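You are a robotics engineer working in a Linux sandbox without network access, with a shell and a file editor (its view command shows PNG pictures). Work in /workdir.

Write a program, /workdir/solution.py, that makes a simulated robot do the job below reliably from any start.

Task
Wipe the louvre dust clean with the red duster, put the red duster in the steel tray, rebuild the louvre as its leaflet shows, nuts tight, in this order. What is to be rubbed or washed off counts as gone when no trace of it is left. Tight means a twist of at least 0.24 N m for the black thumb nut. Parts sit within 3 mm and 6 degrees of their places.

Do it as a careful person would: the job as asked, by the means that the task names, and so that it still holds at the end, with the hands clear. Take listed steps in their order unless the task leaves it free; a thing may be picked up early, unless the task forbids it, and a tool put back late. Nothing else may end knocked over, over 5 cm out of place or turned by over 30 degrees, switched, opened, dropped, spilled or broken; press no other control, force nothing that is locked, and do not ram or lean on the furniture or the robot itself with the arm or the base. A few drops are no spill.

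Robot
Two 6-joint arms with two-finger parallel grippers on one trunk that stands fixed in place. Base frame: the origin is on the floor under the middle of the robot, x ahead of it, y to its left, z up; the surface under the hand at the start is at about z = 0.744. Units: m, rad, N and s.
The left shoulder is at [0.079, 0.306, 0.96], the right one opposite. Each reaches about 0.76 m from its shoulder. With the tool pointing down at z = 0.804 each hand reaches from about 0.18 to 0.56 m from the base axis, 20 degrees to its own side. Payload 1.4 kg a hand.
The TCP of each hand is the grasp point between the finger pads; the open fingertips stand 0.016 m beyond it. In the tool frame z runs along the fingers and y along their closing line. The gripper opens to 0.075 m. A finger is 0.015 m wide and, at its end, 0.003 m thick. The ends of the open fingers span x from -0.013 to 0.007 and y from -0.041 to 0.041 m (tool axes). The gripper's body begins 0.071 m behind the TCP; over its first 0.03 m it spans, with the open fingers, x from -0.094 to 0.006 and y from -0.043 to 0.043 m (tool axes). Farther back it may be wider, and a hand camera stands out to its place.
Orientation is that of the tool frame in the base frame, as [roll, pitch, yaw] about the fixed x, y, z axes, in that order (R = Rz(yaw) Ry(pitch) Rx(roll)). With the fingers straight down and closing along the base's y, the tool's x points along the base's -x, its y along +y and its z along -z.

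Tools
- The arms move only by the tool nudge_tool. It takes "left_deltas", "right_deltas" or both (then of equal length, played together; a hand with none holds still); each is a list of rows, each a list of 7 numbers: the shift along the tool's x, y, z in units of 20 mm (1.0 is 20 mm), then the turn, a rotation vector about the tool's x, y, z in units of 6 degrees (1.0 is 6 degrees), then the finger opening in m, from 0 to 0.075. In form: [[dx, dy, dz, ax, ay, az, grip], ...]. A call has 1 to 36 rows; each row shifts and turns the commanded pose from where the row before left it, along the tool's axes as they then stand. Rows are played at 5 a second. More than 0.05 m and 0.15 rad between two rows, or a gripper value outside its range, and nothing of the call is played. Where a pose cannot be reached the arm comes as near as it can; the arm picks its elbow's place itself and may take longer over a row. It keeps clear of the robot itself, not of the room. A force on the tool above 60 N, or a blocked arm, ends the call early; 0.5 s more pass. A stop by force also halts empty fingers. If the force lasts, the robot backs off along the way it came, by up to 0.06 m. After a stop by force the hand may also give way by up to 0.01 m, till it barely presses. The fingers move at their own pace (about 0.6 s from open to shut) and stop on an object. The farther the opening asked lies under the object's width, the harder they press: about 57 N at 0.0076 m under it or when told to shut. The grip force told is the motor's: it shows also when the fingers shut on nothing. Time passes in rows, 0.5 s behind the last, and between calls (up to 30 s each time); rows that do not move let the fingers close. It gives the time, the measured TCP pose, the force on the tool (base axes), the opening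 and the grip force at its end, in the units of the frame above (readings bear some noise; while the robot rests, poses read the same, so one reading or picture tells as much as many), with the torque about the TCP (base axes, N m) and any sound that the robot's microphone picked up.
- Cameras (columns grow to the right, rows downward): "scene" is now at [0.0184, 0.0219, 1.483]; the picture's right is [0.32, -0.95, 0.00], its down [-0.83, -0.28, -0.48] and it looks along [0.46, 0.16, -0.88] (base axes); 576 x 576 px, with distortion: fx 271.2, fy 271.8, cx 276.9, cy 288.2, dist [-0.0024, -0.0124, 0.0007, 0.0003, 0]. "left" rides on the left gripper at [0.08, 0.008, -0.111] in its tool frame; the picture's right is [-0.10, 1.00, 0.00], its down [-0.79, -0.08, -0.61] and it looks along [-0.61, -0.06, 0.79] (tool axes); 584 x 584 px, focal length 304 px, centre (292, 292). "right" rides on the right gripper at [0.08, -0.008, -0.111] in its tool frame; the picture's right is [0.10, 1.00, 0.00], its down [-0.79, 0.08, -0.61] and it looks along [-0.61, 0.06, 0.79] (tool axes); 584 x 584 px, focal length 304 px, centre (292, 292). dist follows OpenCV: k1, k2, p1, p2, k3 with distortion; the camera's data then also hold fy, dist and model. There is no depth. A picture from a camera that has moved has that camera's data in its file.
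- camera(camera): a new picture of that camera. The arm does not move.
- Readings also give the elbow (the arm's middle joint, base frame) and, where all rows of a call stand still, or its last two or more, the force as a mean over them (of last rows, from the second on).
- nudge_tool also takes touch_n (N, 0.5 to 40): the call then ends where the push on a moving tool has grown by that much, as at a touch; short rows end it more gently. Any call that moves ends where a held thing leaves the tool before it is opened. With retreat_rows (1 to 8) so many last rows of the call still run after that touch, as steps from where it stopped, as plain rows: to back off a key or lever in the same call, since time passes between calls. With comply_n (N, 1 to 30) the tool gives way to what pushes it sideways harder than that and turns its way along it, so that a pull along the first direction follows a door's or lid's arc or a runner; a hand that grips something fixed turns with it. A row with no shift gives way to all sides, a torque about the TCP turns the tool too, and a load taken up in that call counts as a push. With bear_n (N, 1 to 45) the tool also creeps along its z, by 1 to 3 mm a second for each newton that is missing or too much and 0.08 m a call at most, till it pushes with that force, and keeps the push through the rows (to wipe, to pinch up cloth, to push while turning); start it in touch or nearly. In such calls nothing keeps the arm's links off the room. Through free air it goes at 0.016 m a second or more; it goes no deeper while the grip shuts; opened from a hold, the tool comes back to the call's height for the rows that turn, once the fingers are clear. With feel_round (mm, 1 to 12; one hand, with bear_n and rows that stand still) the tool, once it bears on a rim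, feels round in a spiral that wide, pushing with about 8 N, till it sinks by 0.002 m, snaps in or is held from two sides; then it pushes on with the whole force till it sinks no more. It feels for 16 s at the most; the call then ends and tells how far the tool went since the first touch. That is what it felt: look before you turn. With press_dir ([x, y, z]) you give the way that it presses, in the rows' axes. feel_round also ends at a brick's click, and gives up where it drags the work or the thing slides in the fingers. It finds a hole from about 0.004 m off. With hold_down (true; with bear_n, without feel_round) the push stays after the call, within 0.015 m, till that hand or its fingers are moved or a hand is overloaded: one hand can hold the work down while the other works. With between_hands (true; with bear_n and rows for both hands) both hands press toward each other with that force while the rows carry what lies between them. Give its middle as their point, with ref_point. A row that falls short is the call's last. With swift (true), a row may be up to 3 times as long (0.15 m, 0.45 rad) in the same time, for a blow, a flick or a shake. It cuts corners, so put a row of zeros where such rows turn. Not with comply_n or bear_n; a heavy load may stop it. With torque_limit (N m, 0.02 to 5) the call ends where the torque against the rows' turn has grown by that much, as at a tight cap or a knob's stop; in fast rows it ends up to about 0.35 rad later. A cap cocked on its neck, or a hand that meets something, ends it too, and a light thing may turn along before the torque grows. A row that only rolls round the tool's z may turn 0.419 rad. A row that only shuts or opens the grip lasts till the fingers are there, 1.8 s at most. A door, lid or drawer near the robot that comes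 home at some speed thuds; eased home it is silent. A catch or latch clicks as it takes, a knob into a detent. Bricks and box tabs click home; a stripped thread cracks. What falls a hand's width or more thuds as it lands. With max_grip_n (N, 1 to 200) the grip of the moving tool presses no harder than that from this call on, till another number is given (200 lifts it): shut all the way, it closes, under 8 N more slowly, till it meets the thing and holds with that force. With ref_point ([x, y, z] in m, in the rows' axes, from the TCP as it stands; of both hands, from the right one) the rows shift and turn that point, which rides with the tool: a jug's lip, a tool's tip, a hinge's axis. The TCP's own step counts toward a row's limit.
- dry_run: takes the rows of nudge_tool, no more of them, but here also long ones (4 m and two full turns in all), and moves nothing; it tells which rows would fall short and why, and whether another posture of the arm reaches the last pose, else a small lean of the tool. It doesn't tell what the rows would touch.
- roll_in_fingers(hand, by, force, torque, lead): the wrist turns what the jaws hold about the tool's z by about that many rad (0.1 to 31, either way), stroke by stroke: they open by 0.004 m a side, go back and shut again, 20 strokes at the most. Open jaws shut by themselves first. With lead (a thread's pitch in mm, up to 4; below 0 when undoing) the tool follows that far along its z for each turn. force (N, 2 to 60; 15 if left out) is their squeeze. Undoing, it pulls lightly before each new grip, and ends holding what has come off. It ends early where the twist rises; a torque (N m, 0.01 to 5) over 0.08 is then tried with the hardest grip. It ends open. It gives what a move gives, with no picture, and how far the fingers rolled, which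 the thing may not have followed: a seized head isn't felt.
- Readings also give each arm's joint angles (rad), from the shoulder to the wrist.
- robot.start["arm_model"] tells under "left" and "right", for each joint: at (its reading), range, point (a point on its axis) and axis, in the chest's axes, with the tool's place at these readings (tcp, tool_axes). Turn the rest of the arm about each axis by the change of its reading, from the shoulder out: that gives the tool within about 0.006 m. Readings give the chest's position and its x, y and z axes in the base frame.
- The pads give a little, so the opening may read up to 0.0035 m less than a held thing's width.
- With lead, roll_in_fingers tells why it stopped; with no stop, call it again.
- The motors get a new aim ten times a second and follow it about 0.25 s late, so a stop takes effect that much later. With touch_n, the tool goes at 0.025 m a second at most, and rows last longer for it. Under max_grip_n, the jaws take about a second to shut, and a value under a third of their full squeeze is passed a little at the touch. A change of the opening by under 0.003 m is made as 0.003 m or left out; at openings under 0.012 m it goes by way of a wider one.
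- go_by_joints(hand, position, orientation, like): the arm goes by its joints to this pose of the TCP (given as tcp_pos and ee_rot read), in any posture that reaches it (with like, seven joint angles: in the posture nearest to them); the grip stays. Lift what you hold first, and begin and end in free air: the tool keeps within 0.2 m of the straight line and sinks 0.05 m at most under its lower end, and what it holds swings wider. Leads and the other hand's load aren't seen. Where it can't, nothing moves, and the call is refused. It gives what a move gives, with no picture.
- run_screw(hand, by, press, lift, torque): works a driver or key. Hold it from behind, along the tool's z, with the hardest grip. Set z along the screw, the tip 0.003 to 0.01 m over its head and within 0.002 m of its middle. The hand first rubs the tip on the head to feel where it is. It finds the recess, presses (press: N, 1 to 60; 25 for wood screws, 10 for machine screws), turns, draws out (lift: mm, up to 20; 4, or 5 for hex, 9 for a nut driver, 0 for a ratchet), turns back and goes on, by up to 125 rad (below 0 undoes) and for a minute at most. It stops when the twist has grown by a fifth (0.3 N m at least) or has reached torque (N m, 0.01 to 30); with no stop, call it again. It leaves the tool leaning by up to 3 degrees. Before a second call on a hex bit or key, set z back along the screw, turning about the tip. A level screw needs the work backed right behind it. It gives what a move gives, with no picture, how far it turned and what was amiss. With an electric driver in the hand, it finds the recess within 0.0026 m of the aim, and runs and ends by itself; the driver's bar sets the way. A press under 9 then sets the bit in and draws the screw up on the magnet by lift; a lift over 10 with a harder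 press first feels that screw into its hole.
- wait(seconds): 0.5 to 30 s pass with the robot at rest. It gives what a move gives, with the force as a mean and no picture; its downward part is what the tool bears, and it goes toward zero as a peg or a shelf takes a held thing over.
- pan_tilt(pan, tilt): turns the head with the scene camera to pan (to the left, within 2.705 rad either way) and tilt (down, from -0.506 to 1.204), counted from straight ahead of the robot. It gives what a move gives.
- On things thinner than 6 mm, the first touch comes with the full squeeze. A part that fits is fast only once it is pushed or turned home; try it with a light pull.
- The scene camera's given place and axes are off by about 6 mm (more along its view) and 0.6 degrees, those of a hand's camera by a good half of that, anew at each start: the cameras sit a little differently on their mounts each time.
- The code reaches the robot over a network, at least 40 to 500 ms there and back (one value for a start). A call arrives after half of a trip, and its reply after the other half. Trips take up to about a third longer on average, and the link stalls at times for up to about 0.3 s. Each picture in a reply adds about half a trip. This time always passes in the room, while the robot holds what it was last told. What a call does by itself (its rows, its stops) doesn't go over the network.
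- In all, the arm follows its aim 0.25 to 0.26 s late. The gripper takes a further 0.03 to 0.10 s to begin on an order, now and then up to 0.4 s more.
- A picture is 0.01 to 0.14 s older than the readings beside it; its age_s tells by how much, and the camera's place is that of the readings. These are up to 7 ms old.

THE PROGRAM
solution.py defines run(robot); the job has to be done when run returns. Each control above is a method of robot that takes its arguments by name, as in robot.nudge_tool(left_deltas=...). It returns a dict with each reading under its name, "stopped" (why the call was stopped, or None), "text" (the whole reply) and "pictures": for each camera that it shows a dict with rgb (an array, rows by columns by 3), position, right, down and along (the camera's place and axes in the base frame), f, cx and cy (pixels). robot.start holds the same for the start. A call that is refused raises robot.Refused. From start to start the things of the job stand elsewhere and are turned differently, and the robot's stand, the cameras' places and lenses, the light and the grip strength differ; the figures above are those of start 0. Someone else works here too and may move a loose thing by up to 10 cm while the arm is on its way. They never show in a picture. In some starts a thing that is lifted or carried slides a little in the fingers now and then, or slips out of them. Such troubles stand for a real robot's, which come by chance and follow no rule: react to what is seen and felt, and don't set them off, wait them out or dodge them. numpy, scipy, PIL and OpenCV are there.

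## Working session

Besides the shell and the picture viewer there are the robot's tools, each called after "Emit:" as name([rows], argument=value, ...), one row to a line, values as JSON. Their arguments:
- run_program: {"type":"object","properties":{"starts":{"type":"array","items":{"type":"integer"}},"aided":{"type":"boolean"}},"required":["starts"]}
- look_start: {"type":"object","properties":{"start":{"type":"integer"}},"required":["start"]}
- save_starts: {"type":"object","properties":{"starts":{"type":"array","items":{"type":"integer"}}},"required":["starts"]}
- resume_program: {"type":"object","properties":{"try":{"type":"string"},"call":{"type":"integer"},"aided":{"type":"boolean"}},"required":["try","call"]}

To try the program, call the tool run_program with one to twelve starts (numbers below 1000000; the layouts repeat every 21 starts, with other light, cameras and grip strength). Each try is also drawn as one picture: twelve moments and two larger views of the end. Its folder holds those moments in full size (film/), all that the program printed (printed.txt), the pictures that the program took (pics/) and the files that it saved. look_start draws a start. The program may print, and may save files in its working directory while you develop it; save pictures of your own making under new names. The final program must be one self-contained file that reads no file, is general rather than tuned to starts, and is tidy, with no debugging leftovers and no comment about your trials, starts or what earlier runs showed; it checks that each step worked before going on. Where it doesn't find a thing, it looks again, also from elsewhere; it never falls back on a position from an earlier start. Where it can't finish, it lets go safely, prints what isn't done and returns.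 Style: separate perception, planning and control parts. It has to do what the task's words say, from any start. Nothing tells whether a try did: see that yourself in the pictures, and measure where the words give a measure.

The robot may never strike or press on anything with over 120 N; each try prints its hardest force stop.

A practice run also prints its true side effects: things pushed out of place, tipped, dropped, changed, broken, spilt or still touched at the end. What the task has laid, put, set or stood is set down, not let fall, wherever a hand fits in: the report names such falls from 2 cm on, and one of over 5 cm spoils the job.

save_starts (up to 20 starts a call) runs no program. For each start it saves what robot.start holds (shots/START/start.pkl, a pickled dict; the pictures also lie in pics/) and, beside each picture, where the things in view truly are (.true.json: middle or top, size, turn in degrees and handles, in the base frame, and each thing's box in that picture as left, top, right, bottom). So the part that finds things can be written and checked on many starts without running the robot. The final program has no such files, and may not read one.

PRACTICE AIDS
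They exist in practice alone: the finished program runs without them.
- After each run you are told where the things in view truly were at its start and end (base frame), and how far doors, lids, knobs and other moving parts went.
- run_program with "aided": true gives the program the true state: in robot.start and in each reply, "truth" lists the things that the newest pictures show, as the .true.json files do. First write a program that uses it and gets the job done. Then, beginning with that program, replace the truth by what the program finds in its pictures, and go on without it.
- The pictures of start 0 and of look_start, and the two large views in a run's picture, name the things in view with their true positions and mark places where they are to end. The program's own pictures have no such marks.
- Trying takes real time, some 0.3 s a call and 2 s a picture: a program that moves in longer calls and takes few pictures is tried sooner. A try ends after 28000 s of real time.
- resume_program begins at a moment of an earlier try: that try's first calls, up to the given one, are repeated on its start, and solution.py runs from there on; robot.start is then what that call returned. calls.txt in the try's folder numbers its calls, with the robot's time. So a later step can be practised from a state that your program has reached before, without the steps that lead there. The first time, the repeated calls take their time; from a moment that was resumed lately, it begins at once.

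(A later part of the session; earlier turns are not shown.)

View /workdir/v/a.png

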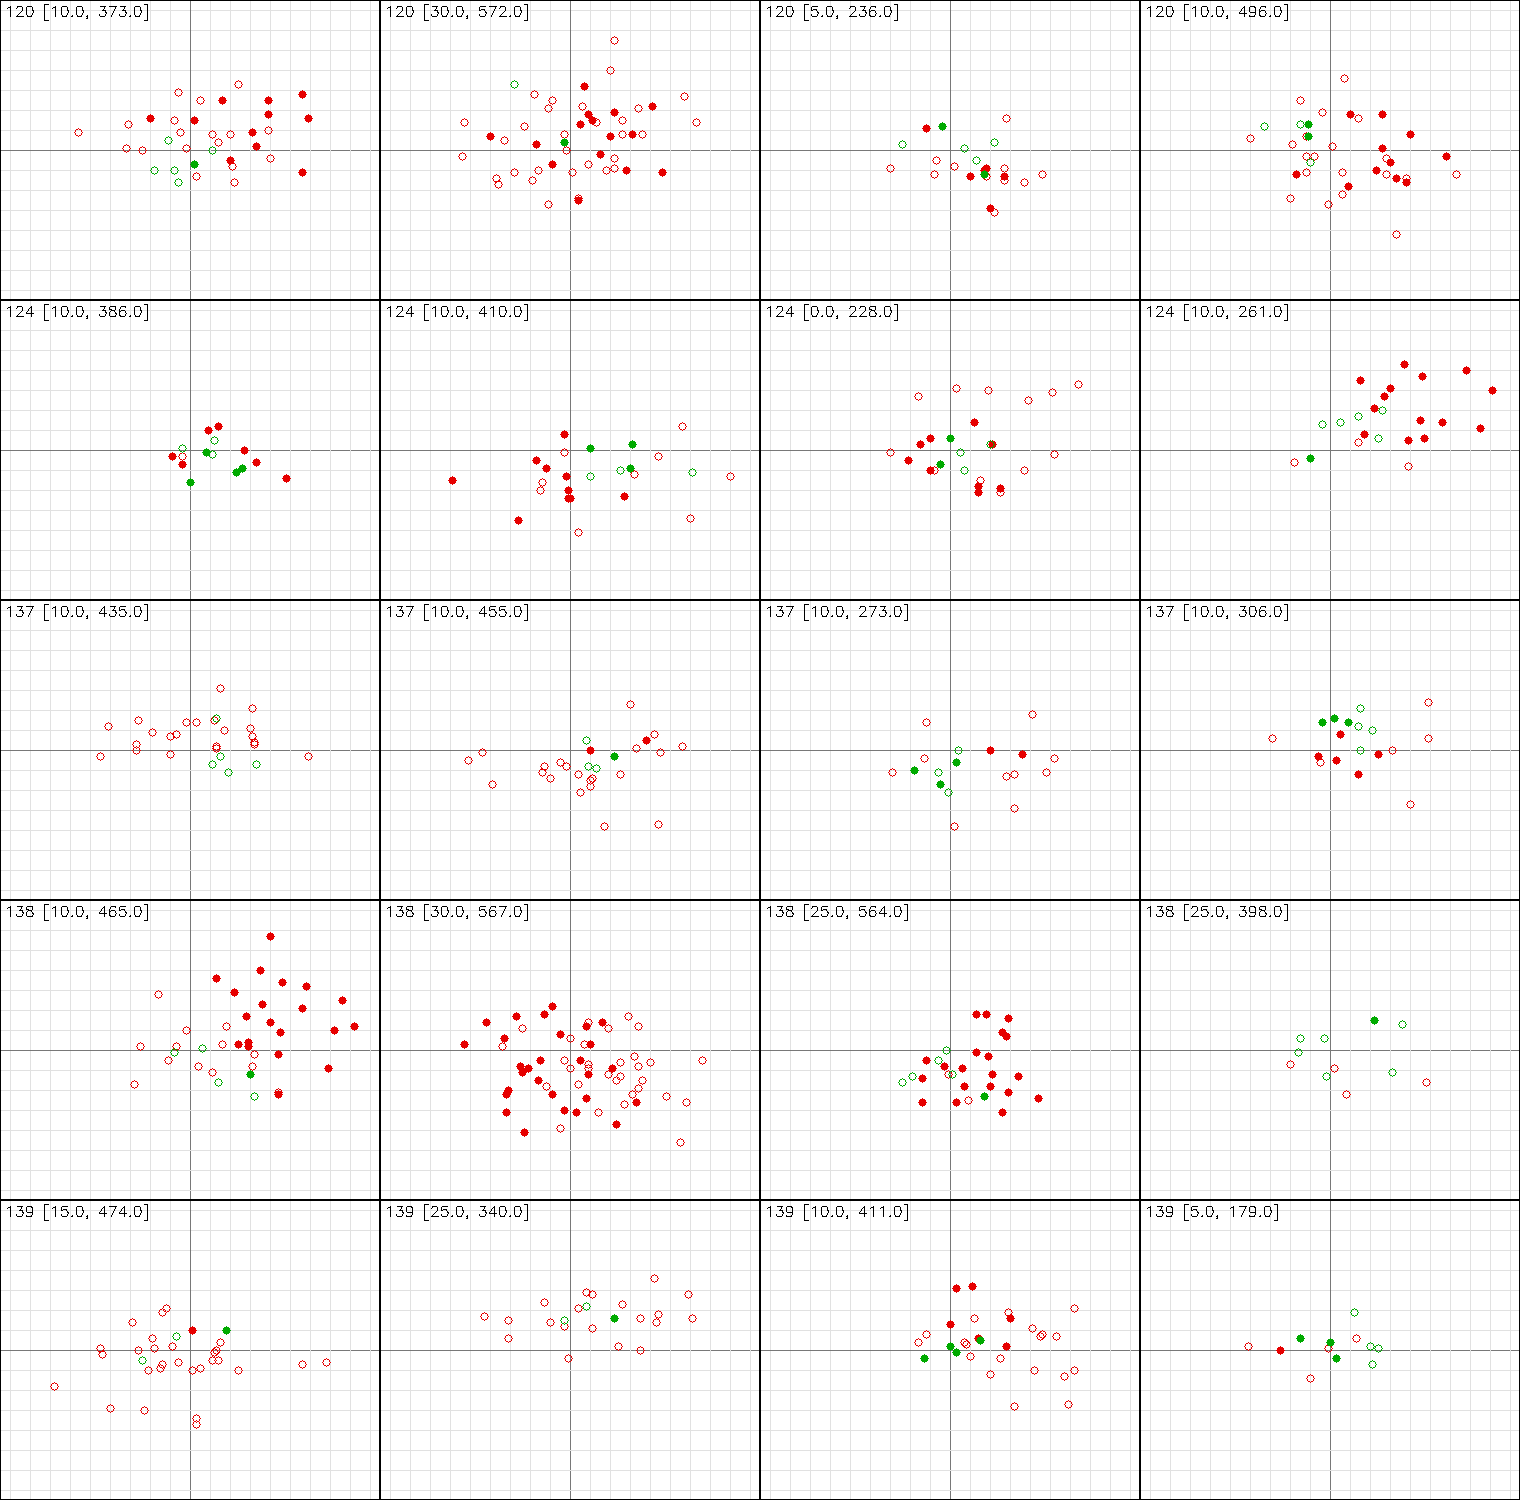

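```bash
cd /workdir && for s in 138 120; do awk '/CHECKPOINT/{c++} c==3' runs/042_start$s/log.txt | grep -E "grasp|held|poise|pic " | head -8 | tr -s ' ' | cut -c1-200; awk '/CHECKPOINT/{c++} c==3' runs/042_start$s/log.txt | grep -E "  (above|pressed)| press " | sed -E 's/^\[[0-9]+\] +//; s/ +/ /g; s/(above|pressed) //; s/press \[.*\]//; s/\[ /[/g; s/\. / /g; s/\.\]/]/g' | paste - - - | head -14; done; cat src/40_calibration.py
```

```text
[153] pic right [-151.4 31.8 259.2] yaw 2.8 tilt 28.7 roll 2.7 frame (671, 689) rest [-0.01 0.01 0. -0.03 -0.03 -0. ]
[155] pic right [ 58.8 -97.5 90.7] yaw -26.8 tilt 26.8 roll 0.4 frame (276, 280) rest [ 0.23 0.05 -0.25 0.07 0.61 0.85]
[157] pic right [ -7.1 -57.3 67.1] yaw 51.2 tilt 9.3 roll -0.1 frame (499, 509) rest [ 0.11 0.01 0.07 -1.84 -0.17 0.57]
[159] pic right [35.5 41.8 98.4] yaw 76.7 tilt 44.6 roll -0.2 frame (302, 316) rest [-0.06 -0.37 -0.34 2.44 0.96 1.01]
[161] pic right [ 65.9 -11.2 128.8] yaw 25.1 tilt 35.3 roll -0.0 frame (354, 357) rest [-0.09 -0.42 0.16 -0.05 -0.58 -0.52]
[164] pic right [-59.6 39.6 39.1] yaw 30.3 tilt 24.3 roll -0.1 frame (343, 399) rest [-0.09 -0.06 -0.03 3.43 1.09 -1.32]
[164] grasp right 0.3 [-29.6 50.7 -18.6] yaw 45.0 tilt 30.0 roll 0.0 -> [ 81.8 -150. 24.9] yaw 15.0 tilt 30.0 roll 0.0
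[173] pic right [ 77.9 -149.3 49.2] yaw 15.3 tilt 29.9 roll -0.1 frame (314, 340) rest [-0.05 0.08 -0.12 1.56 0.7 -1.48]
 2.0	[-0.5 0.8 23.8] 	 1.4
[-0.2 -0.3 11.6] 	[0.5 -0.5 22.1] 	 3.5
[3.6 -0.2 11.9] 	[-3.3 0.6 23 ] 	 3.4
[-0.6 -0.1 11.4] 	[-0.9 2.2 21.1] 	 3.5
[-1.8 1.2 11.7] 	[-2.1 -0.9 20.7] 	 3.6
[-2.2 -1.2 11.6] 	[-1.3 1.8 23.7] 	 5.6
[-1.7 1.7 11.3] 	[-3.1 -2 22.4] 	 6.3
[-2.9 -1.5 11.5] 	[1.6 1.4 21.5] 	 3.7
[0.3 1.3 12 ] 	[-0.9 -2.2 21.5] 	 3.4
[-1.7 -1.2 11.8] 	[1 0.3 22.3] 	 3.2
[0.7 0.6 11.8] 	[-4.2 1.4 23.5] 	 5.2
[-5.6 2.2 10.8] 	[-2.5 -0.8 24.8] 	 3.8
[-4 -1.1 11 ] 	[-5.3 0.3 20.1] 	 4.5
[-4.5 0.7 10.5] 	[-2.7 1.7 18.1] 	 3.5
[150] pic left [149.1 246.6 39.1] yaw -15.0 tilt 29.5 roll 0.1 frame (84, 98) rest [-0.07 -0.05 0.08 -0.26 -0.27 -0.1 ]
[150] grasp left 0.3 [178.7 239.6 -17.6] yaw -15.0 tilt 30.0 roll 0.0 -> [ 84.5 -143.4 24.9] yaw -60.0 tilt 30.0 roll 0.0
[159] pic left [ 87.2 -141.1 53.5] yaw -59.5 tilt 30.3 roll 0.5 frame (149, 173) rest [-0.05 0.29 0.1 0.38 0.21 -0.53]
[161] pic left [ 84.3 -142.1 59. ] yaw -59.8 tilt 29.8 roll 0.1 frame (150, 174) rest [-0.04 0.28 0.14 -0.35 0.02 -0.36]
[161] held True fit 18/34/44 [-0. 0. 0. -0.2 -0.3 0.1] ['true', ([173.1, 513.6, -30.0], 0)] mine [ 86.7 -146.9 46.7 -59.8]
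[166] poise [ 0. -0.2 0.1 -0.8]
[254] pic left [ 84.4 -143.1 50.2] yaw -59.8 tilt 29.8 roll 0.1 frame (145, 171) rest [-0.02 0.17 0.08 -1.07 0.39 -0.18]
[254] held True fit 19/34/44 [-0. 0.1 0. 0.5 -0.2 0. ] ['true', ([173.1, 513.6, -30.0], 0)] mine [ 86.9 -148.4 37.9 -59.8]
 3.4	[-1.6 -1 19 ] 	 2.0
[0 -0.7 12.1] 	[0.9 -0.7 20 ] 	 7.3
[1.1 -0.7 12.2] 	[-2.8 -1.1 19.6] 	 5.3
[-0.5 0.2 12.5] 	[1.8 -1 17.9] 	 6.8
[3 -0.5 12.2] 	[-3.7 -1.4 23.1] 	 6.1
[-3.2 -1.1 12.5] 	[3.6 0.8 19.1] 	 6.5
[5.2 -0.3 12.4] 	[-0.2 0 23.3] 	 4.5
[0.6 -0.7 12 ] 	[0.1 -1.1 16.3] 	 3.9
[4.6 0.1 12.7] 	[-5.4 -0.3 19.1] 	 0.7
[-1.8 -0.5 12.1] 	[-1.8 2.8 14.8] 	 2.8
[2.1 2.5 11.7] 	[0.4 -2.4 20.3] 	 4.0
[2.9 -2.9 11.8] 	[-2.8 3.3 21.3] 	 0.4
[-1.2 2.1 7.5] 	[-0.9 -0.7 21.3] 	 7.4
[-2.1 0.5 12 ] 	[-0.3 0.4 20.9] 	 1.0


# ======================================================================================================
# Perception: where the hands truly are
# ======================================================================================================


class Calibration:
    """Turns one arm's readings into true poses, as learnt from its camera's views of the frame.

    The unknowns are the pose of the arm's root, the joints' offsets, their sag under the arm's weight
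    and the camera's seat. What they leave unexplained in the latest view is applied near that view.
    """

    USUAL = np.r_[np.zeros(12), np.array([0, 0.04, 0.03, 0.5, 1.4, 0]) * DEG, np.zeros(6)]
    DOUBT = np.r_[np.array([1.2, 1.2, 1.8]) * DEG, np.array([15, 15, 12]) * MM, np.array([0.01, 1, 1, 3, 3, 3]) * DEG,
                  np.array([0.01, 0.06, 0.08, 0.5, 0.8, 0.01]) * DEG, np.full(3, 0.1 * DEG), np.full(3, 0.3 * MM)]
    PLAY = spread(0.13, 0.5)
    NEARBY = 0.6

    def __init__(self, kinematics, base, mount):
        self.kinematics, self.mount = kinematics, mount
        self.root, self.from_root = base @ pose(kinematics.root), pose(-kinematics.root)
        self.values, self.covariance = self.USUAL.copy(), np.diag(self.DOUBT ** 2)
        self.views = []
        self.latest, self.rest = np.zeros(6), np.zeros(6)

    def bend(self, q, values):
        return values[..., 6:12] + values[..., 12:18] * self.kinematics.weight_torques(q)

    def base(self, values):
        return self.root @ twist(values[..., :6]) @ self.from_root

    def modelled(self, q, values):
        return self.base(values) @ self.kinematics.forward(q + self.bend(q, values)) @ self.seat(values)

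    def seat(self, values):
        return self.mount @ twist(values[..., 18:])

    def leftover(self, q):
        """The unexplained part of the latest view as a motion in tool axes, fading with distance from it."""
        seat = self.seat(self.values)
        share = np.exp(-(norm(q - self.latest) / self.NEARBY) ** 2)
        return seat @ twist(np.multiply.outer(share, self.rest)) @ inv(seat)

    def tool(self, q):
        return self.modelled(q, self.values) @ inv(self.seat(self.values)) @ self.leftover(q)

    def camera(self, q):
        return self.tool(q) @ self.seat(self.values)

    def rough_joints(self, tool):
        """The readings at which the tool has this pose, to about a millimetre."""
        q = self.kinematics.inverse(inv(self.base(self.values)) @ tool)
        return q - self.bend(q, self.values)

    def joints(self, tool):
        q = self.rough_joints(tool)
        for _ in range(2):
            q = self.kinematics.inverse(inv(self.base(self.values)) @ tool @ inv(self.leftover(q))) - self.bend(q, self.values)
        return q

    def slopes(self, q):
        """The camera's modelled poses, and their motions for a change in each unknown."""
        cameras = self.modelled(q[:, None], self.values + np.vstack([0 * self.DOUBT, np.diag(self.DOUBT * 1e-3)]))
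        return cameras[:, 0], np.swapaxes(untwist(inv(cameras[:, :1]) @ cameras[:, 1:]), 1, 2) / (self.DOUBT * 1e-3)

    def doubt(self, q):
        slopes = self.slopes(q[None])[1][0]
        return slopes @ self.covariance @ slopes.T + self.PLAY

    def learn(self, q, camera, information):
        information = np.linalg.solve(np.eye(6) + information @ self.PLAY, information)
        self.views = self.views[:10] + self.views[10:][-70:] + [(q, camera, information)]
        joints, cameras, informations = (np.array(column) for column in zip(*self.views))
        for _ in range(4 if len(self.views) < 6 else 2):
            modelled, slopes = self.slopes(joints)
            misses = untwist(inv(modelled) @ cameras)
            surprise = np.einsum("ni,nij,nj->n", misses, informations, misses)
            trust = 1 / (1 + surprise / max(20, 3 * np.median(surprise))) if len(self.views) > 5 else np.ones(len(joints))
            weighted = np.einsum("n,nia,nij->naj", trust, slopes, informations)
            self.covariance = np.linalg.inv(np.einsum("naj,njb->ab", weighted, slopes) + np.diag(self.DOUBT ** -2.0))
            pull = np.einsum("naj,nj->a", weighted, misses) - (self.values - self.USUAL) / self.DOUBT ** 2
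            self.values = self.values + self.covariance @ pull
        self.latest, self.rest = q, untwist(inv(self.modelled(q, self.values)) @ camera)


def camera_mount(picture, tool, opening):
    """The camera's true pose in tool axes, from the outline of the open fingers in its picture."""
    picture.camera = inv(tool) @ picture.told
    fit = Fit(picture, Hand.finger_shape(opening), pose(), spread(0.25, 3.2), picture.camera)
    return inv(fit.place) @ picture.camera if fit.share > 0.5 else picture.camera
```

```bash
cd /workdir && wc -l src/* && cat src/85_handling.py
```

```text
   174 src/10_geometry.py
   220 src/20_shapes.py
   356 src/30_pictures.py
    92 src/40_calibration.py
   284 src/50_finding.py
   119 src/55_strays.py
   133 src/60_room.py
   262 src/65_grasps.py
   193 src/70_arm.py
   255 src/80_cell.py
   516 src/85_handling.py
   169 src/90_job.py
  2773 total


# ======================================================================================================
# Control: taking parts up and fitting them
# ======================================================================================================


class Seat:
    """How a kind of part goes into its place, and where an end of it may stay (aside, up) if it does not.

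    Lengths are in mm, and heights count from where the part ends.
    """

    def __init__(self, part, tones, misfits, clear, entry, rest=0, play=0.8, bias=0, leads_with=0, pitch=0, shown_at=0, slack=(4, 6)):
        self.part, self.tones, self.pitch = part, tones, pitch * DEG
        self.misfits = [np.array([0, aside, up]) * MM for aside, up in misfits]
        self.clear, self.entry, self.rest, self.play, self.bias, self.shown_at = np.array([clear, entry, rest, play, bias, shown_at]) * MM
        self.slack = np.array([9, *slack]) * MM
        self.key = pose([leads_with * MM, 0, -part.size[2]])

    def shift_to_show(self, eye):
        """How far along to hold the part so that a camera at this point in the part's axes sees its end stand out."""
        return self.shown_at + 0.7 * np.clip(eye[0] + self.part.size[0] / 2, 0, 0.06) * (self.part is VANE)

    def holds(self, goal, place):
        """Whether a part that is seen at this place is down in the seat."""
        ends = ends_of(self.part, inv(goal) @ place)
        misses = ends[ends[:, 0].argsort()] - ends_of(self.part, pose())
        level = misses[:, 2].max() < max(0.0045, self.clear / 4) and place[2, 2] > 0.95
        return bool(level and np.abs(misses[:, 1]).max() < 0.004 and (np.abs(misses.mean(0)) < self.slack).all())


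SEATS = {seat.part: seat for seat in (
    Seat(VANE, ["light", "yellow"], [(0, 26)], clear=26, entry=22, play=1.1, bias=1.4, shown_at=15),
    Seat(BAR, ["dark", "bluish"], [(0, 8), (5, 8), (-5, 8)], clear=8, entry=8, play=1.2, shown_at=-14, slack=(1.4, 3.1)),
    Seat(STRIP, ["bluish", "dark"], [(0, 20), (20, 0), (-20, 0)], clear=20, entry=18.5, leads_with=-148.5, pitch=-4),
    Seat(NUT, ["dark"], [], clear=14, entry=14, rest=5.5, bias=0.8))}


class Fitter:
    """Takes rigid parts up, sets them down and works them into their seats."""

    SAG = 0.012
    BEFORE_GRASP = [(-25, 0, 60), (-25, 0, 80), (-10, 0, 60), (0, 0, 60), (0, 0, 80), (0, 0, 100)]
    AFTER_RELEASE = np.array([(ahead, aside, up) for aside in (100, 70, 40) for up in (60, 90) for ahead in (-15, 10, -45)])

    def __init__(self, workplace):
        self.workplace, self.room = workplace, workplace.room
        self.grasp = self.in_hand = None
        self.misgrasps = self.misfits = 0

    @property
    def holding(self):
        if self.grasp is None or self.grasp.arm.grip > 0:
            return False
        width, height = self.grasp.thing.part.size[1:]
        return 0.45 * width < self.grasp.arm.opening < 1.35 * width + height * abs(self.grasp.hold[2, 1])

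    def look_closely(self, plan):
        """The thing that a plan is for, as the hand's camera sees it from just above."""
        self.workplace.use(plan.arm)
        self.workplace.travel(plan.arm, lookout(self.room, plan.arm.calibration, plan.tool, self.BEFORE_GRASP), grip=Hand.OPEN)
        return self.workplace.seen_again(plan.thing, plan.arm)

    def plan(self, things, goals):
        """A grasp for one of the goals; else one for a stopover; else a drag. Also tells whether it is the first."""
        part, arms = things[0].part, self.workplace.arms
        direct = plan = best_grasp(self.room, arms, things, goals)
        places = stopovers(self.room, arms, part, goals) if np.isinf(plan.cost) else []
        if places:
            plan = best_grasp(self.room, arms, things, places, rough=True)
        if np.isinf(plan.cost) and part is NUT:
            plan = best_drag(self.room, arms, things, lambda nut: best_grasp(self.room, arms, [nut], goals + places).cost < 4)
        if np.isinf(plan.cost):
            for thing in things:
                self.workplace.refute(thing)
            raise Trouble(f"no hand can get at the {part.name}")
        return plan, plan is direct

    def take(self, things, goals):
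        """Picks up the handiest of these things in such a way that it can go to one of the goals."""
        viewed = []
        for _ in range(12):
            plan, direct = self.plan(things, goals)
            alike = [arm is plan.arm and norm(untwist(inv(tool) @ plan.tool) * np.repeat([0.03, 1], 3)) < 0.03 for arm, tool in viewed]
            if not any(alike[-1:]):
                viewed.append((plan.arm, plan.tool))
                planned_for, plan.thing = plan.thing.place, self.look_closely(plan)
                things = [plan.thing]
                if not any(alike) or np.abs(ends_of(plan.thing.part, plan.thing.place) - ends_of(plan.thing.part, planned_for)).max() > 0.012:
                    continue
            if direct:
                return self.pick(plan)
            if isinstance(plan, Drag):
                plan.arm.drag(plan.tool, plan.way)
                plan.thing.place = shifted(plan.thing.place, 0.8 * plan.way)
            else:
                self.pick(plan)
                self.set_down()
            viewed = []
        raise Trouble(f"the {things[0].part.name} does not come to hand")

    def pick(self, grasp):
        arm, thing, tool = grasp.arm, grasp.thing, raised(grasp.tool, -0.002 * min(self.misgrasps, 2))
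        above = raised(tool, grasp.grip.depth + 0.01)
        arm.glide(raised(tool, HOVER - 0.01), grasp.grip.opening, step=0.01)
        arm.glide(above, step=0.008)
        arm.settle(above, 0.0015)
        for _ in range(2):
            arm.press(tool)
            if abs(arm.miss(tool)[5]) < 0.002:
                break
        arm.set_fingers(0, grasp.grip.force)
        if thing.part is NUT and abs(arm.opening - NUT.size[2]) < 0.003:
            self.tip_over(grasp)
            raise Trouble("the nut stood on its rim")
        self.grasp, self.room.held, self.misfits = grasp, thing, 0
        self.misgrasps = 0 if self.holding else self.misgrasps + 1
        self.in_hand = grasp.grip.between_pads(inv(arm.tool) @ thing.place @ grasp.turn, arm.opening)
        if self.holding:
            self.room.bare_stands += [(thing.part, box) for box in thing.stand]
            thing.stand = []
            clear = lifted(self.room, arm.calibration, tool, self.load())
            if norm((place_of(clear) - place_of(tool))[:2]) > 0.001:
                arm.glide(raised(tool, 0.035), step=0.008)
            arm.glide(clear, step=0.008)
        if not self.holding:
            raise Trouble(f"the fingers did not get the {thing.part.name}")

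    def tip_over(self, grasp):
        """Pushes a nut that stands on its rim between the fingers over to the freer side."""
        arm, tool = grasp.arm, raised(grasp.tool, 0.016)
        ends = shifted(tool, np.outer([-0.03, 0.03], tool[:3, 1]))
        arm.set_fingers(grasp.grip.opening)
        arm.glide(tool)
        arm.press(ends[self.room.clearance(ends, grasp.grip.opening, [grasp.thing], table=False).argmax()], step=0.008)
        self.room.lose(grasp.thing)

    def load(self):
        """Points of the part in tool axes, as it is held and as it may sag."""
        skin = self.grasp.thing.part.skin()
        return apply(self.in_hand, np.vstack([skin, skin - self.SAG * UP]))

    def carry(self, height):
        """Brings the part over its goal and looks how it sits in the fingers. Tells whether it is seen there."""
        arm, part, tool = self.grasp.arm, self.grasp.thing.part, self.grasp.goal @ inv(self.in_hand)
        seat = SEATS[part]
        tool = shifted(tool, seat.shift_to_show(place_of(inv(self.in_hand) @ arm.calibration.mount)) * self.grasp.goal[:3, 0])
        self.workplace.travel(arm, within_reach(arm.calibration, raised(tool, max(height + 0.02, 0.055))), self.load())
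        for lift in (0, 0.008):
            arm.glide(raised(tool, height + lift), step=0.008)
            picture = self.workplace.picture(arm)
            if not self.holding:
                raise Trouble(f"the {part.name} has slipped out of the fingers")
            place = held_place(picture, part, arm.tool @ self.in_hand, arm.tool @ pose(Grip.PAD), seat.tones)
            if place is not None:
                self.in_hand = inv(arm.tool) @ place
                return True
        return False

    def set_down(self):
        """Lowers the part onto a flat place."""
        self.carry(0.025)
        self.grasp.arm.glide(raised(self.grasp.goal @ inv(self.in_hand), 0.025))
        self.grasp.arm.press(raised(self.grasp.goal @ inv(self.in_hand), self.grasp.overhang - 0.002))
        self.release()

    def put_back(self):
        """Sets the part down where it was taken from, to be looked for anew."""
        thing = self.grasp.thing
        self.grasp.goal = thing.place @ self.grasp.turn
        self.set_down()
        self.room.lose(thing)

    def put_aside(self):
        """Sets the part down at a stopover that this grasp reaches, or else where it was taken from."""
        arm, thing = self.grasp.arm, self.grasp.thing
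        places = [place @ turn for place in stopovers(self.room, self.workplace.arms, thing.part, [self.grasp.goal]) for turn in self.grasp.grip.turns]
        places = np.array([thing.place @ self.grasp.turn] + places)
        costs = hand_costs(self.room, arm.calibration, raised(places @ inv(self.in_hand), self.grasp.overhang + 0.005), arm.opening + 0.008, [thing])
        self.grasp.goal = places[np.argmin(np.r_[10, costs[1:]])]
        self.set_down()

    def rake(self, nut, is_handy, goal):
        """Draws a far nut nearer with a trim strip, and puts the strip down on the way to its goal."""
        strokes = rake_strokes(self.room, nut, is_handy)
        if not strokes:
            self.workplace.refute(nut)
            raise Trouble("a nut cannot be drawn within reach")
        self.take(self.room.all_of(STRIP), [place for place, _ in strokes])
        _, way = min(strokes, key=lambda stroke: norm(place_of(stroke[0]) - place_of(self.grasp.goal)))
        start, self.grasp.goal = self.grasp.goal, shifted(self.grasp.goal, way)
        self.carry(0.04)
        self.grasp.arm.glide(raised(start @ inv(self.in_hand), 0.03), step=0.012)
        self.grasp.arm.drag(raised(start @ inv(self.in_hand), -0.003), way)
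        self.room.things.remove(nut)
        self.grasp.goal = goal
        self.put_aside()

    def insert(self):
        """Works the part into its seat. Tells whether it has gone in far enough to be let go."""
        arm, seat = self.grasp.arm, SEATS[self.grasp.thing.part]
        key, hold = self.grasp.goal @ seat.key, inv(self.in_hand @ seat.key)
        entering, point = key @ pose([seat.bias, 0, 0], rot_about(1, seat.pitch)) @ hold, place_of(inv(hold))
        self.misfits += 1
        if seat.part is BAR:
            return BarLayer(arm, self.grasp.goal, self.in_hand).lay_in()
        arm.poise(raised(entering, seat.clear + 0.004), point, seat.play)
        if not self.work_in(entering, point, seat):
            return False
        if seat.part is STRIP:
            return self.swing_onto_far_stud(key, hold)
        home = raised(entering, seat.rest - 0.003)
        arm.press(home)
        if arm.miss(home)[5] > 0.006:
            arm.play(arm.led(shifted(home, np.c_[np.tile(circle(0.003, count=6), (2, 1)), np.zeros(12)])))
            arm.press(home)
        return self.holding and arm.miss(entering)[5] < seat.clear - 0.001

    def work_in(self, tool, point, seat):
        """Presses the part past the height at which it enters its seat; where it stays on top, it feels round ever wider."""
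        arm = self.grasp.arm
        for reach in (0, 0.004) if seat.part is NUT else (0, 0.004, 0.007):
            if reach:
                arm.comb(raised(tool, arm.miss(tool)[5] + 0.001), point, reach)
            arm.press(shifted(tool, np.r_[bool(reach) * arm.miss(tool)[3:5], seat.entry - 0.01]))
            miss = (apply(arm.tool, [point]) - apply(tool, [point]))[0]
            if miss[2] < seat.entry - 0.0048:
                return norm(miss[:2]) < (0.006 if seat.part is NUT else 0.009) and miss[2] > seat.rest - 0.003
        return self.is_caught(tool, point)

    def is_caught(self, tool, point):
        """Whether the seat keeps a point of the part from moving sideways. A part that has slid in the fingers is in sooner."""
        arm, places = self.grasp.arm, []
        tool, aside = raised(tool, arm.miss(tool)[5] + 0.001), 0.008 * self.grasp.goal[:3, 1]
        for side in (1, -1, 0):
            arm.press(shifted(tool, side * aside), step=0.004)
            places.append(apply(arm.tool, [point])[0])
        return norm(places[0] - places[1]) < 0.007

    def swing_onto_far_stud(self, key, hold):
        """With the strip on its near stud, lowers its far end while swinging it. Tells whether it then lies straight."""
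        arm, phases = self.grasp.arm, np.arange(1, 17) / 16
        for angle, pitch in ((1.2, -4), (1.5, -1), (2.0, 2)):
            turns = rot_about(2, angle * DEG * np.sin(2 * np.pi * phases)) @ rot_about(1, (pitch + 3 * phases) * DEG)
            arm.play(arm.led(key @ pose(0.0045 * UP, turns) @ hold) + arm.strain(place_of(inv(hold)), 2.5 * key[:3, 0]))
        arm.play([arm.q])
        fit = Fit(self.workplace.picture(arm), STRIP, self.grasp.goal, spread((0.5, 2.5, 1.2), (1, 1, 2)), key, tones=SEATS[STRIP].tones)
        return fit.share > 0.45 and abs(fit.motion[2]) < 1.8 * DEG

    def release(self):
        arm, thing = self.grasp.arm, self.grasp.thing
        arm.let_go(thing.part.size[1] + 0.009)
        thing.place, thing.astray = self.grasp.goal, thing.part is not NUT or self.grasp.goal[2, 3] > TABLE + 0.018
        self.grasp = self.room.held = None
        arm.glide(raised(arm.tool, 0.04), step=0.008)

    def sits_right(self, arm, tool, part, goal, rest=0.0):
        """Tells whether a part is down in its seat. Looks from both sides of a tool pose, and in doubt from farther off."""
        seat, seated, pictures = SEATS[part], raised(goal, rest), []
        self.workplace.use(arm)
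        for side in (1, -1):
            view = lookout(self.room, arm.calibration, tool, self.AFTER_RELEASE * [1, side, 1], steeply=True)
            self.workplace.travel(arm, view, grip=Hand.OPEN)
            pictures.append(self.workplace.picture(arm))
        self.room.things = [thing for thing in self.room.things if not (thing.part is part and SEARCHES[part].overlap(goal, thing.place))]
        screens = [thing.box() for thing in self.room.things if thing.fitted]
        seen = seated_place(pictures, part, seated, seat.misfits, seat.tones, screens)
        if seen is None or (part is not VANE and not seat.holds(seated, seen)):
            farther = self.workplace.look_about(arm, part, goal)
            opinions = self.workplace.hunt(pictures + farther, part, goal), seen, seated_place(farther, part, seated, seat.misfits, seat.tones, screens)
            seen = next((place for place in opinions if place is not None), None)
        if seen is None:
            return False
        fitted = seat.holds(seated, seen)
        self.room.things.append(Thing(part, goal if fitted else seen, fitted, not fitted))
        return fitted


class BarLayer:
    """Lays the tie bar in. One lower corner leads: it has room in the near pocket, and is slid to that pocket's walls.

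    A stance tells how far the corner is from the end wall, the side wall and the floor (mm), how the bar is rolled
    and pitched about it (degrees), and how hard it pushes toward the end wall, the side wall and the floor (N).
    """

    STANCES = np.array([(4.5, 4, 13, 12, 3, 0, 0, 0),
                        (4.5, 4, 6, 12, 3, 0, 0, 3),
                        (4.5, 0, 5, 12, 3, 0, 4, 5),
                        (0, 0, 4, 12, 3, 5, 2, 6),
                        (0, 0, 0, 0, 3, 2, 2, 5),
                        (0, 0, 0, 0, 0.5, 4, 0, 4),
                        (-2, 0, 0, 0, 0.5, 5, 0, 2)])

    def __init__(self, arm, goal, in_hand):
        self.arm, self.side = arm, np.sign(place_of(inv(goal) @ arm.calibration.root)[1])
        corner = pose(BAR.size * [-0.5, 0.5 * self.side, -1])
        self.pocket, self.corner = goal @ corner, in_hand @ corner

    def tools(self, stances):
        turns = rot_about(1, -stances[..., 4] * DEG) @ rot_about(0, -self.side * stances[..., 3] * DEG)
        return self.pocket @ pose(stances[..., :3] * [1, -self.side, 1] * MM, turns) @ inv(self.corner)

    def move(self, start, end):
        stances = np.linspace(start, end, 5)[1:]
        forces = stances[:, 5:] * [-1, self.side, -1] @ self.pocket[:3, :3].T
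        self.arm.play(self.arm.led(self.tools(stances)) + self.arm.strain(place_of(self.corner), forces))

    def lay_in(self):
        """Tells whether the near end went in. If so, the loosened fingers swing the bar so that its far end finds its pocket."""
        arm = self.arm
        arm.poise(self.tools(self.STANCES[0]), place_of(self.corner), SEATS[BAR].play)
        for start, end in zip(self.STANCES, self.STANCES[1:]):
            self.move(start, end)
        along, aside, up = place_of(inv(self.pocket) @ arm.tool @ self.corner) * [1, -self.side, 1] / MM
        if up > 6:
            return False
        arm.let_go(BAR.size[1] + 0.003)
        swings = [(along - 0.5 * i, aside + swing, up - 1, 0, 0.5, 0, 0, 0) for i, swing in enumerate((0, 9, 0, -5, -10, 0))]
        for start, end in zip(swings, swings[1:]):
            self.move(start, end)
        return True


class NutDriver:
    """Turns a nut down its stud stroke by stroke. The light grip slips before it could harm the thread."""

    RUNNING_GRIP, TIGHTENING_GRIP = 20, 50
    SEATED, TIGHT = 0.14, 0.45
    ROW_TURN = 0.25

    def __init__(self, workplace, nut):
        self.turning = min((Turning(workplace.room, arm, nut) for arm in workplace.arms),
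                           key=lambda turning: turning.cost + 0.4 * turning.arm.parked)
        if np.isinf(self.turning.cost):
            raise Trouble("no hand can turn the nut")
        self.arm, self.yaw = self.turning.arm, (self.turning.first + self.turning.last) / 2
        workplace.use(self.arm)
        workplace.travel(self.arm, raised(self.turning.tools(self.yaw), HOVER), grip=Hand.OPEN)
        workplace.picture(self.arm)
        self.arm.glide(raised(self.turning.tools(self.yaw), 0.025), Turning.OPENING, step=0.008)
        self.arm.settle(raised(self.turning.tools(self.yaw), 0.025), 0.002)
        self.arm.press(self.turning.tools(self.yaw))

    def sweep(self, start, end):
        return np.linspace(start, end, int(abs(end - start) / self.ROW_TURN) + 2)[1:]

    def stroke(self, start, end, force):
        """Opens, goes round to the start, shuts and turns to the end. Tells whether the nut held back."""
        back, forth = np.r_[self.yaw, self.sweep(self.yaw, start)], np.r_[start, self.sweep(start, end)]
        joints = self.arm.led(self.turning.tools(np.r_[back, forth]))
        joints[0] = self.arm.aimed_joints
        grips = np.r_[np.full(len(back), Turning.OPENING), np.zeros(len(forth))]
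        slipped = not self.arm.play(joints, grips, may_stop=True, swift=True, max_grip_n=force)
        self.yaw = min(forth, key=lambda yaw: norm(self.arm.miss(self.turning.tools(yaw))[:3]))
        return slipped or self.arm.moment[2] > self.SEATED

    def tighten(self):
        """Turns on in small steps with a firm grip. Tells whether the nut stood the twist that makes it tight."""
        start = min(self.turning.first, (self.turning.first + self.turning.last) / 2 + 0.35)
        self.stroke(start, start, self.TIGHTENING_GRIP)
        for _ in range(7):
            yaws = np.linspace(self.yaw, self.yaw - 0.11, 4)[1:]
            self.arm.play(self.arm.led(self.turning.tools(yaws)), may_stop=True)
            self.yaw = yaws[-1]
            if self.arm.moment[2] > self.TIGHT:
                return True
        return False

    def run_down(self):
        first, last = self.turning.first, self.turning.last
        strokes = range(int(9 * 2 * np.pi / (first - last)))
        tight = any(self.stroke(first, last, self.RUNNING_GRIP) and self.tighten() for _ in strokes) or self.tighten()
        self.arm.let_go(Turning.OPENING, may_stop=True)
        self.arm.glide(raised(self.arm.tool, 0.04), Turning.OPENING, step=0.008)
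        return tight


# ======================================================================================================
# Control: working with the duster
# ======================================================================================================


class Wiper:
    """Pinches the duster up, wipes with it and lays it down."""

    ALOFT = 0.14
    LANES = np.array([(128, -132), (128, 132), (138, 132), (138, -132), (146, -132), (146, 132), (133, 132), (133, -132)]) * MM

    def __init__(self, workplace):
        self.workplace, self.room, self.arm = workplace, workplace.room, None

    def aloft(self, tool):
        return within_reach(self.arm.calibration, raised(tool, self.ALOFT - tool[2, 3]))

    def load(self):
        hanging = place_of(self.arm.tool) + np.array([(0.04, 0, -0.1), (-0.04, 0, -0.1), (0, 0.04, -0.1), (0, -0.04, -0.1)])
        return apply(inv(self.arm.tool), hanging)

    def has_duster(self):
        """Whether the duster hangs from the fingers; if not, where it lies is no longer known."""
        if self.arm is not None and self.arm.opening < 0.002:
            picture = self.workplace.picture(self.arm)
            red = picture.share_of("red", apply(self.arm.tool, np.stack(grid((0.012, 0.018), span(0.006, 0.003), [0.016]), -1)))
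            if not red or red < 0.3:
                self.room.things.remove(self.room.held)
                self.arm = self.room.held = None
        return self.arm is not None

    def pinches(self, cloth):
        return {arm: Pinch(self.room, arm, cloth) for arm in self.workplace.arms}

    def is_handy(self, cloth):
        return min(pinch.cost for pinch in self.pinches(cloth).values()) < 1.3

    def drawn_near(self):
        """Finds the duster, and draws it nearer if a hand could at best pinch its hem."""
        for drags_left in (2, 1, 0):
            self.workplace.find({DUSTER: 1})
            cloths = self.room.all_of(DUSTER)
            if not cloths:
                raise Trouble("the duster is not to be found")
            drag = drags_left and not self.is_handy(cloths[0]) and best_drag(self.room, self.workplace.arms, cloths, self.is_handy)
            if not drag or np.isinf(drag.cost):
                return cloths[0]
            self.come_over(drag.arm, drag.tool, drag.thing)
            drag.arm.drag(drag.tool, drag.way)
            self.room.things.remove(drag.thing)

    def come_over(self, arm, tool, cloth):
        self.workplace.use(arm)
        self.workplace.travel(arm, within_reach(arm.calibration, raised(tool, 0.09)), grip=Hand.OPEN)
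        red = self.workplace.picture(arm).share_of("red", cloth.points[norm(cloth.points - place_of(tool)) < 0.06])
        if red is not None and red < 0.65:
            self.room.things.remove(cloth)
            raise Trouble("the duster is not where it was seen")

    def take(self, pinch):
        arm, cloth = pinch.arm, pinch.cloth
        if np.isinf(pinch.cost):
            self.room.things.remove(cloth)
            raise Trouble("no hand can get at the duster")
        self.come_over(arm, pinch.tool, cloth)
        arm.glide(raised(pinch.tool, 0.05), Pinch.OPENING, step=0.01)
        arm.press(pinch.tool)
        arm.set_fingers(0)
        self.arm, self.room.held = arm, cloth
        arm.glide(raised(pinch.tool, HOVER), step=0.012)
        arm.glide(self.aloft(pinch.tool), step=0.02)
        if not self.has_duster():
            raise Trouble("the fingers did not get the duster")

    def fetch_for(self, points):
        """Gets the duster into a hand that reaches these points, by way of the other hand if need be."""
        costs = {arm: leaning(self.room, arm, points)[1] for arm in self.workplace.arms}
        if np.isinf(min(costs.values())):
            raise Trouble("no hand reaches there with the duster")
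        for _ in range(3):
            if not self.has_duster():
                pinches = self.pinches(self.drawn_near())
                self.take(pinches[min(pinches, key=lambda arm: pinches[arm].cost + min(costs[arm], 12))])
            if np.isfinite(costs[self.arm]):
                return
            self.lay(self.meeting_place())
        raise Trouble("the duster cannot be handed over")

    def meeting_place(self):
        """Where this hand can lay the duster down and the other can pinch it up."""
        other = self.workplace.other(self.arm)
        spots = free_spots(self.room, [arm.calibration for arm in self.workplace.arms], 0.05, most=8)
        loose = [thing.box() for thing in self.room.things if thing.part is not DUSTER]
        spots += [spot for spot in np.array([(0, v, TABLE) for v in (-0.06, -0.03, 0, 0.03)]) if self.room.distance(spot[None, None], loose)[0] > 0.045]
        costs = [leaning(self.room, self.arm, [spot + 0.02 * UP])[1] + Pinch(self.room, other, Cloth(spot[None], np.ones(1))).cost for spot in spots]
        if not np.isfinite(costs).any():
            raise Trouble("there is no place to hand the duster over")
        return spots[np.argmin(costs)]

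    def lay(self, spot):
        """Lowers the duster onto a spot, lets go and looks where it lies."""
        arm, tips = self.arm, spot + 0.02 * UP
        tool = on_fingertips(tips, leaning(self.room, arm, [tips])[0])
        self.workplace.travel(arm, self.aloft(tool), self.load())
        arm.glide(raised(tool, HOVER), step=0.015)
        arm.press(tool, step=0.01)
        arm.set_fingers(0.035)
        self.room.things.remove(self.room.held)
        arm.glide(raised(tool, HOVER), Hand.OPEN, step=0.01)
        arm.glide(self.aloft(tool), step=0.02)
        self.arm = self.room.held = None
        self.workplace.overview([DUSTER, TRAY])

    def stroke_ends(self):
        return np.c_[self.LANES, np.full(len(self.LANES), 0.008)]

    def wipe(self, depth):
        """Lands the duster on the far rail so that it trails inward, and strokes to and fro along the band."""
        arm = self.arm
        axes = leaning(self.room, arm, self.stroke_ends())[0]
        self.workplace.travel(arm, self.aloft(on_fingertips(np.array([0.06, -0.06, 0]), axes)), self.load())
        arm.press(on_fingertips(np.r_[self.LANES[0], 0.012], axes), step=0.015)
        path = np.vstack([np.linspace(a, b, int(norm(b - a) / 0.02) + 2)[1:] for a, b in zip(self.LANES, self.LANES[1:])])
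        arm.play(arm.led(on_fingertips(np.c_[path, np.full(len(path), -depth)], axes)))
        arm.glide(self.aloft(arm.tool), step=0.02)

    def dust_left(self):
        """Looks at the band from several places, past the duster. Tells whether any dust shows."""
        clean, dusty = np.zeros(len(BAND)), np.zeros(len(BAND))
        for v in (-0.07, 0.07, -0.13, 0.13, 0.0):
            if ((clean > 0) & (clean >= dusty)).mean() > 0.997:
                break
            joints, _ = viewpoint(self.room, self.arm.calibration, self.arm.q, [(0.15, v, 0)], nearest=0.2, gap=0.01, load=self.load())
            if joints is not None:
                self.arm.play(self.workplace.way_to(self.arm, joints, self.load()))
                seen, dust = dust_in(self.workplace.picture(self.arm))
                clean, dusty = clean + (seen & ~dust), dusty + dust
        return (dusty > clean).sum() > 5
```

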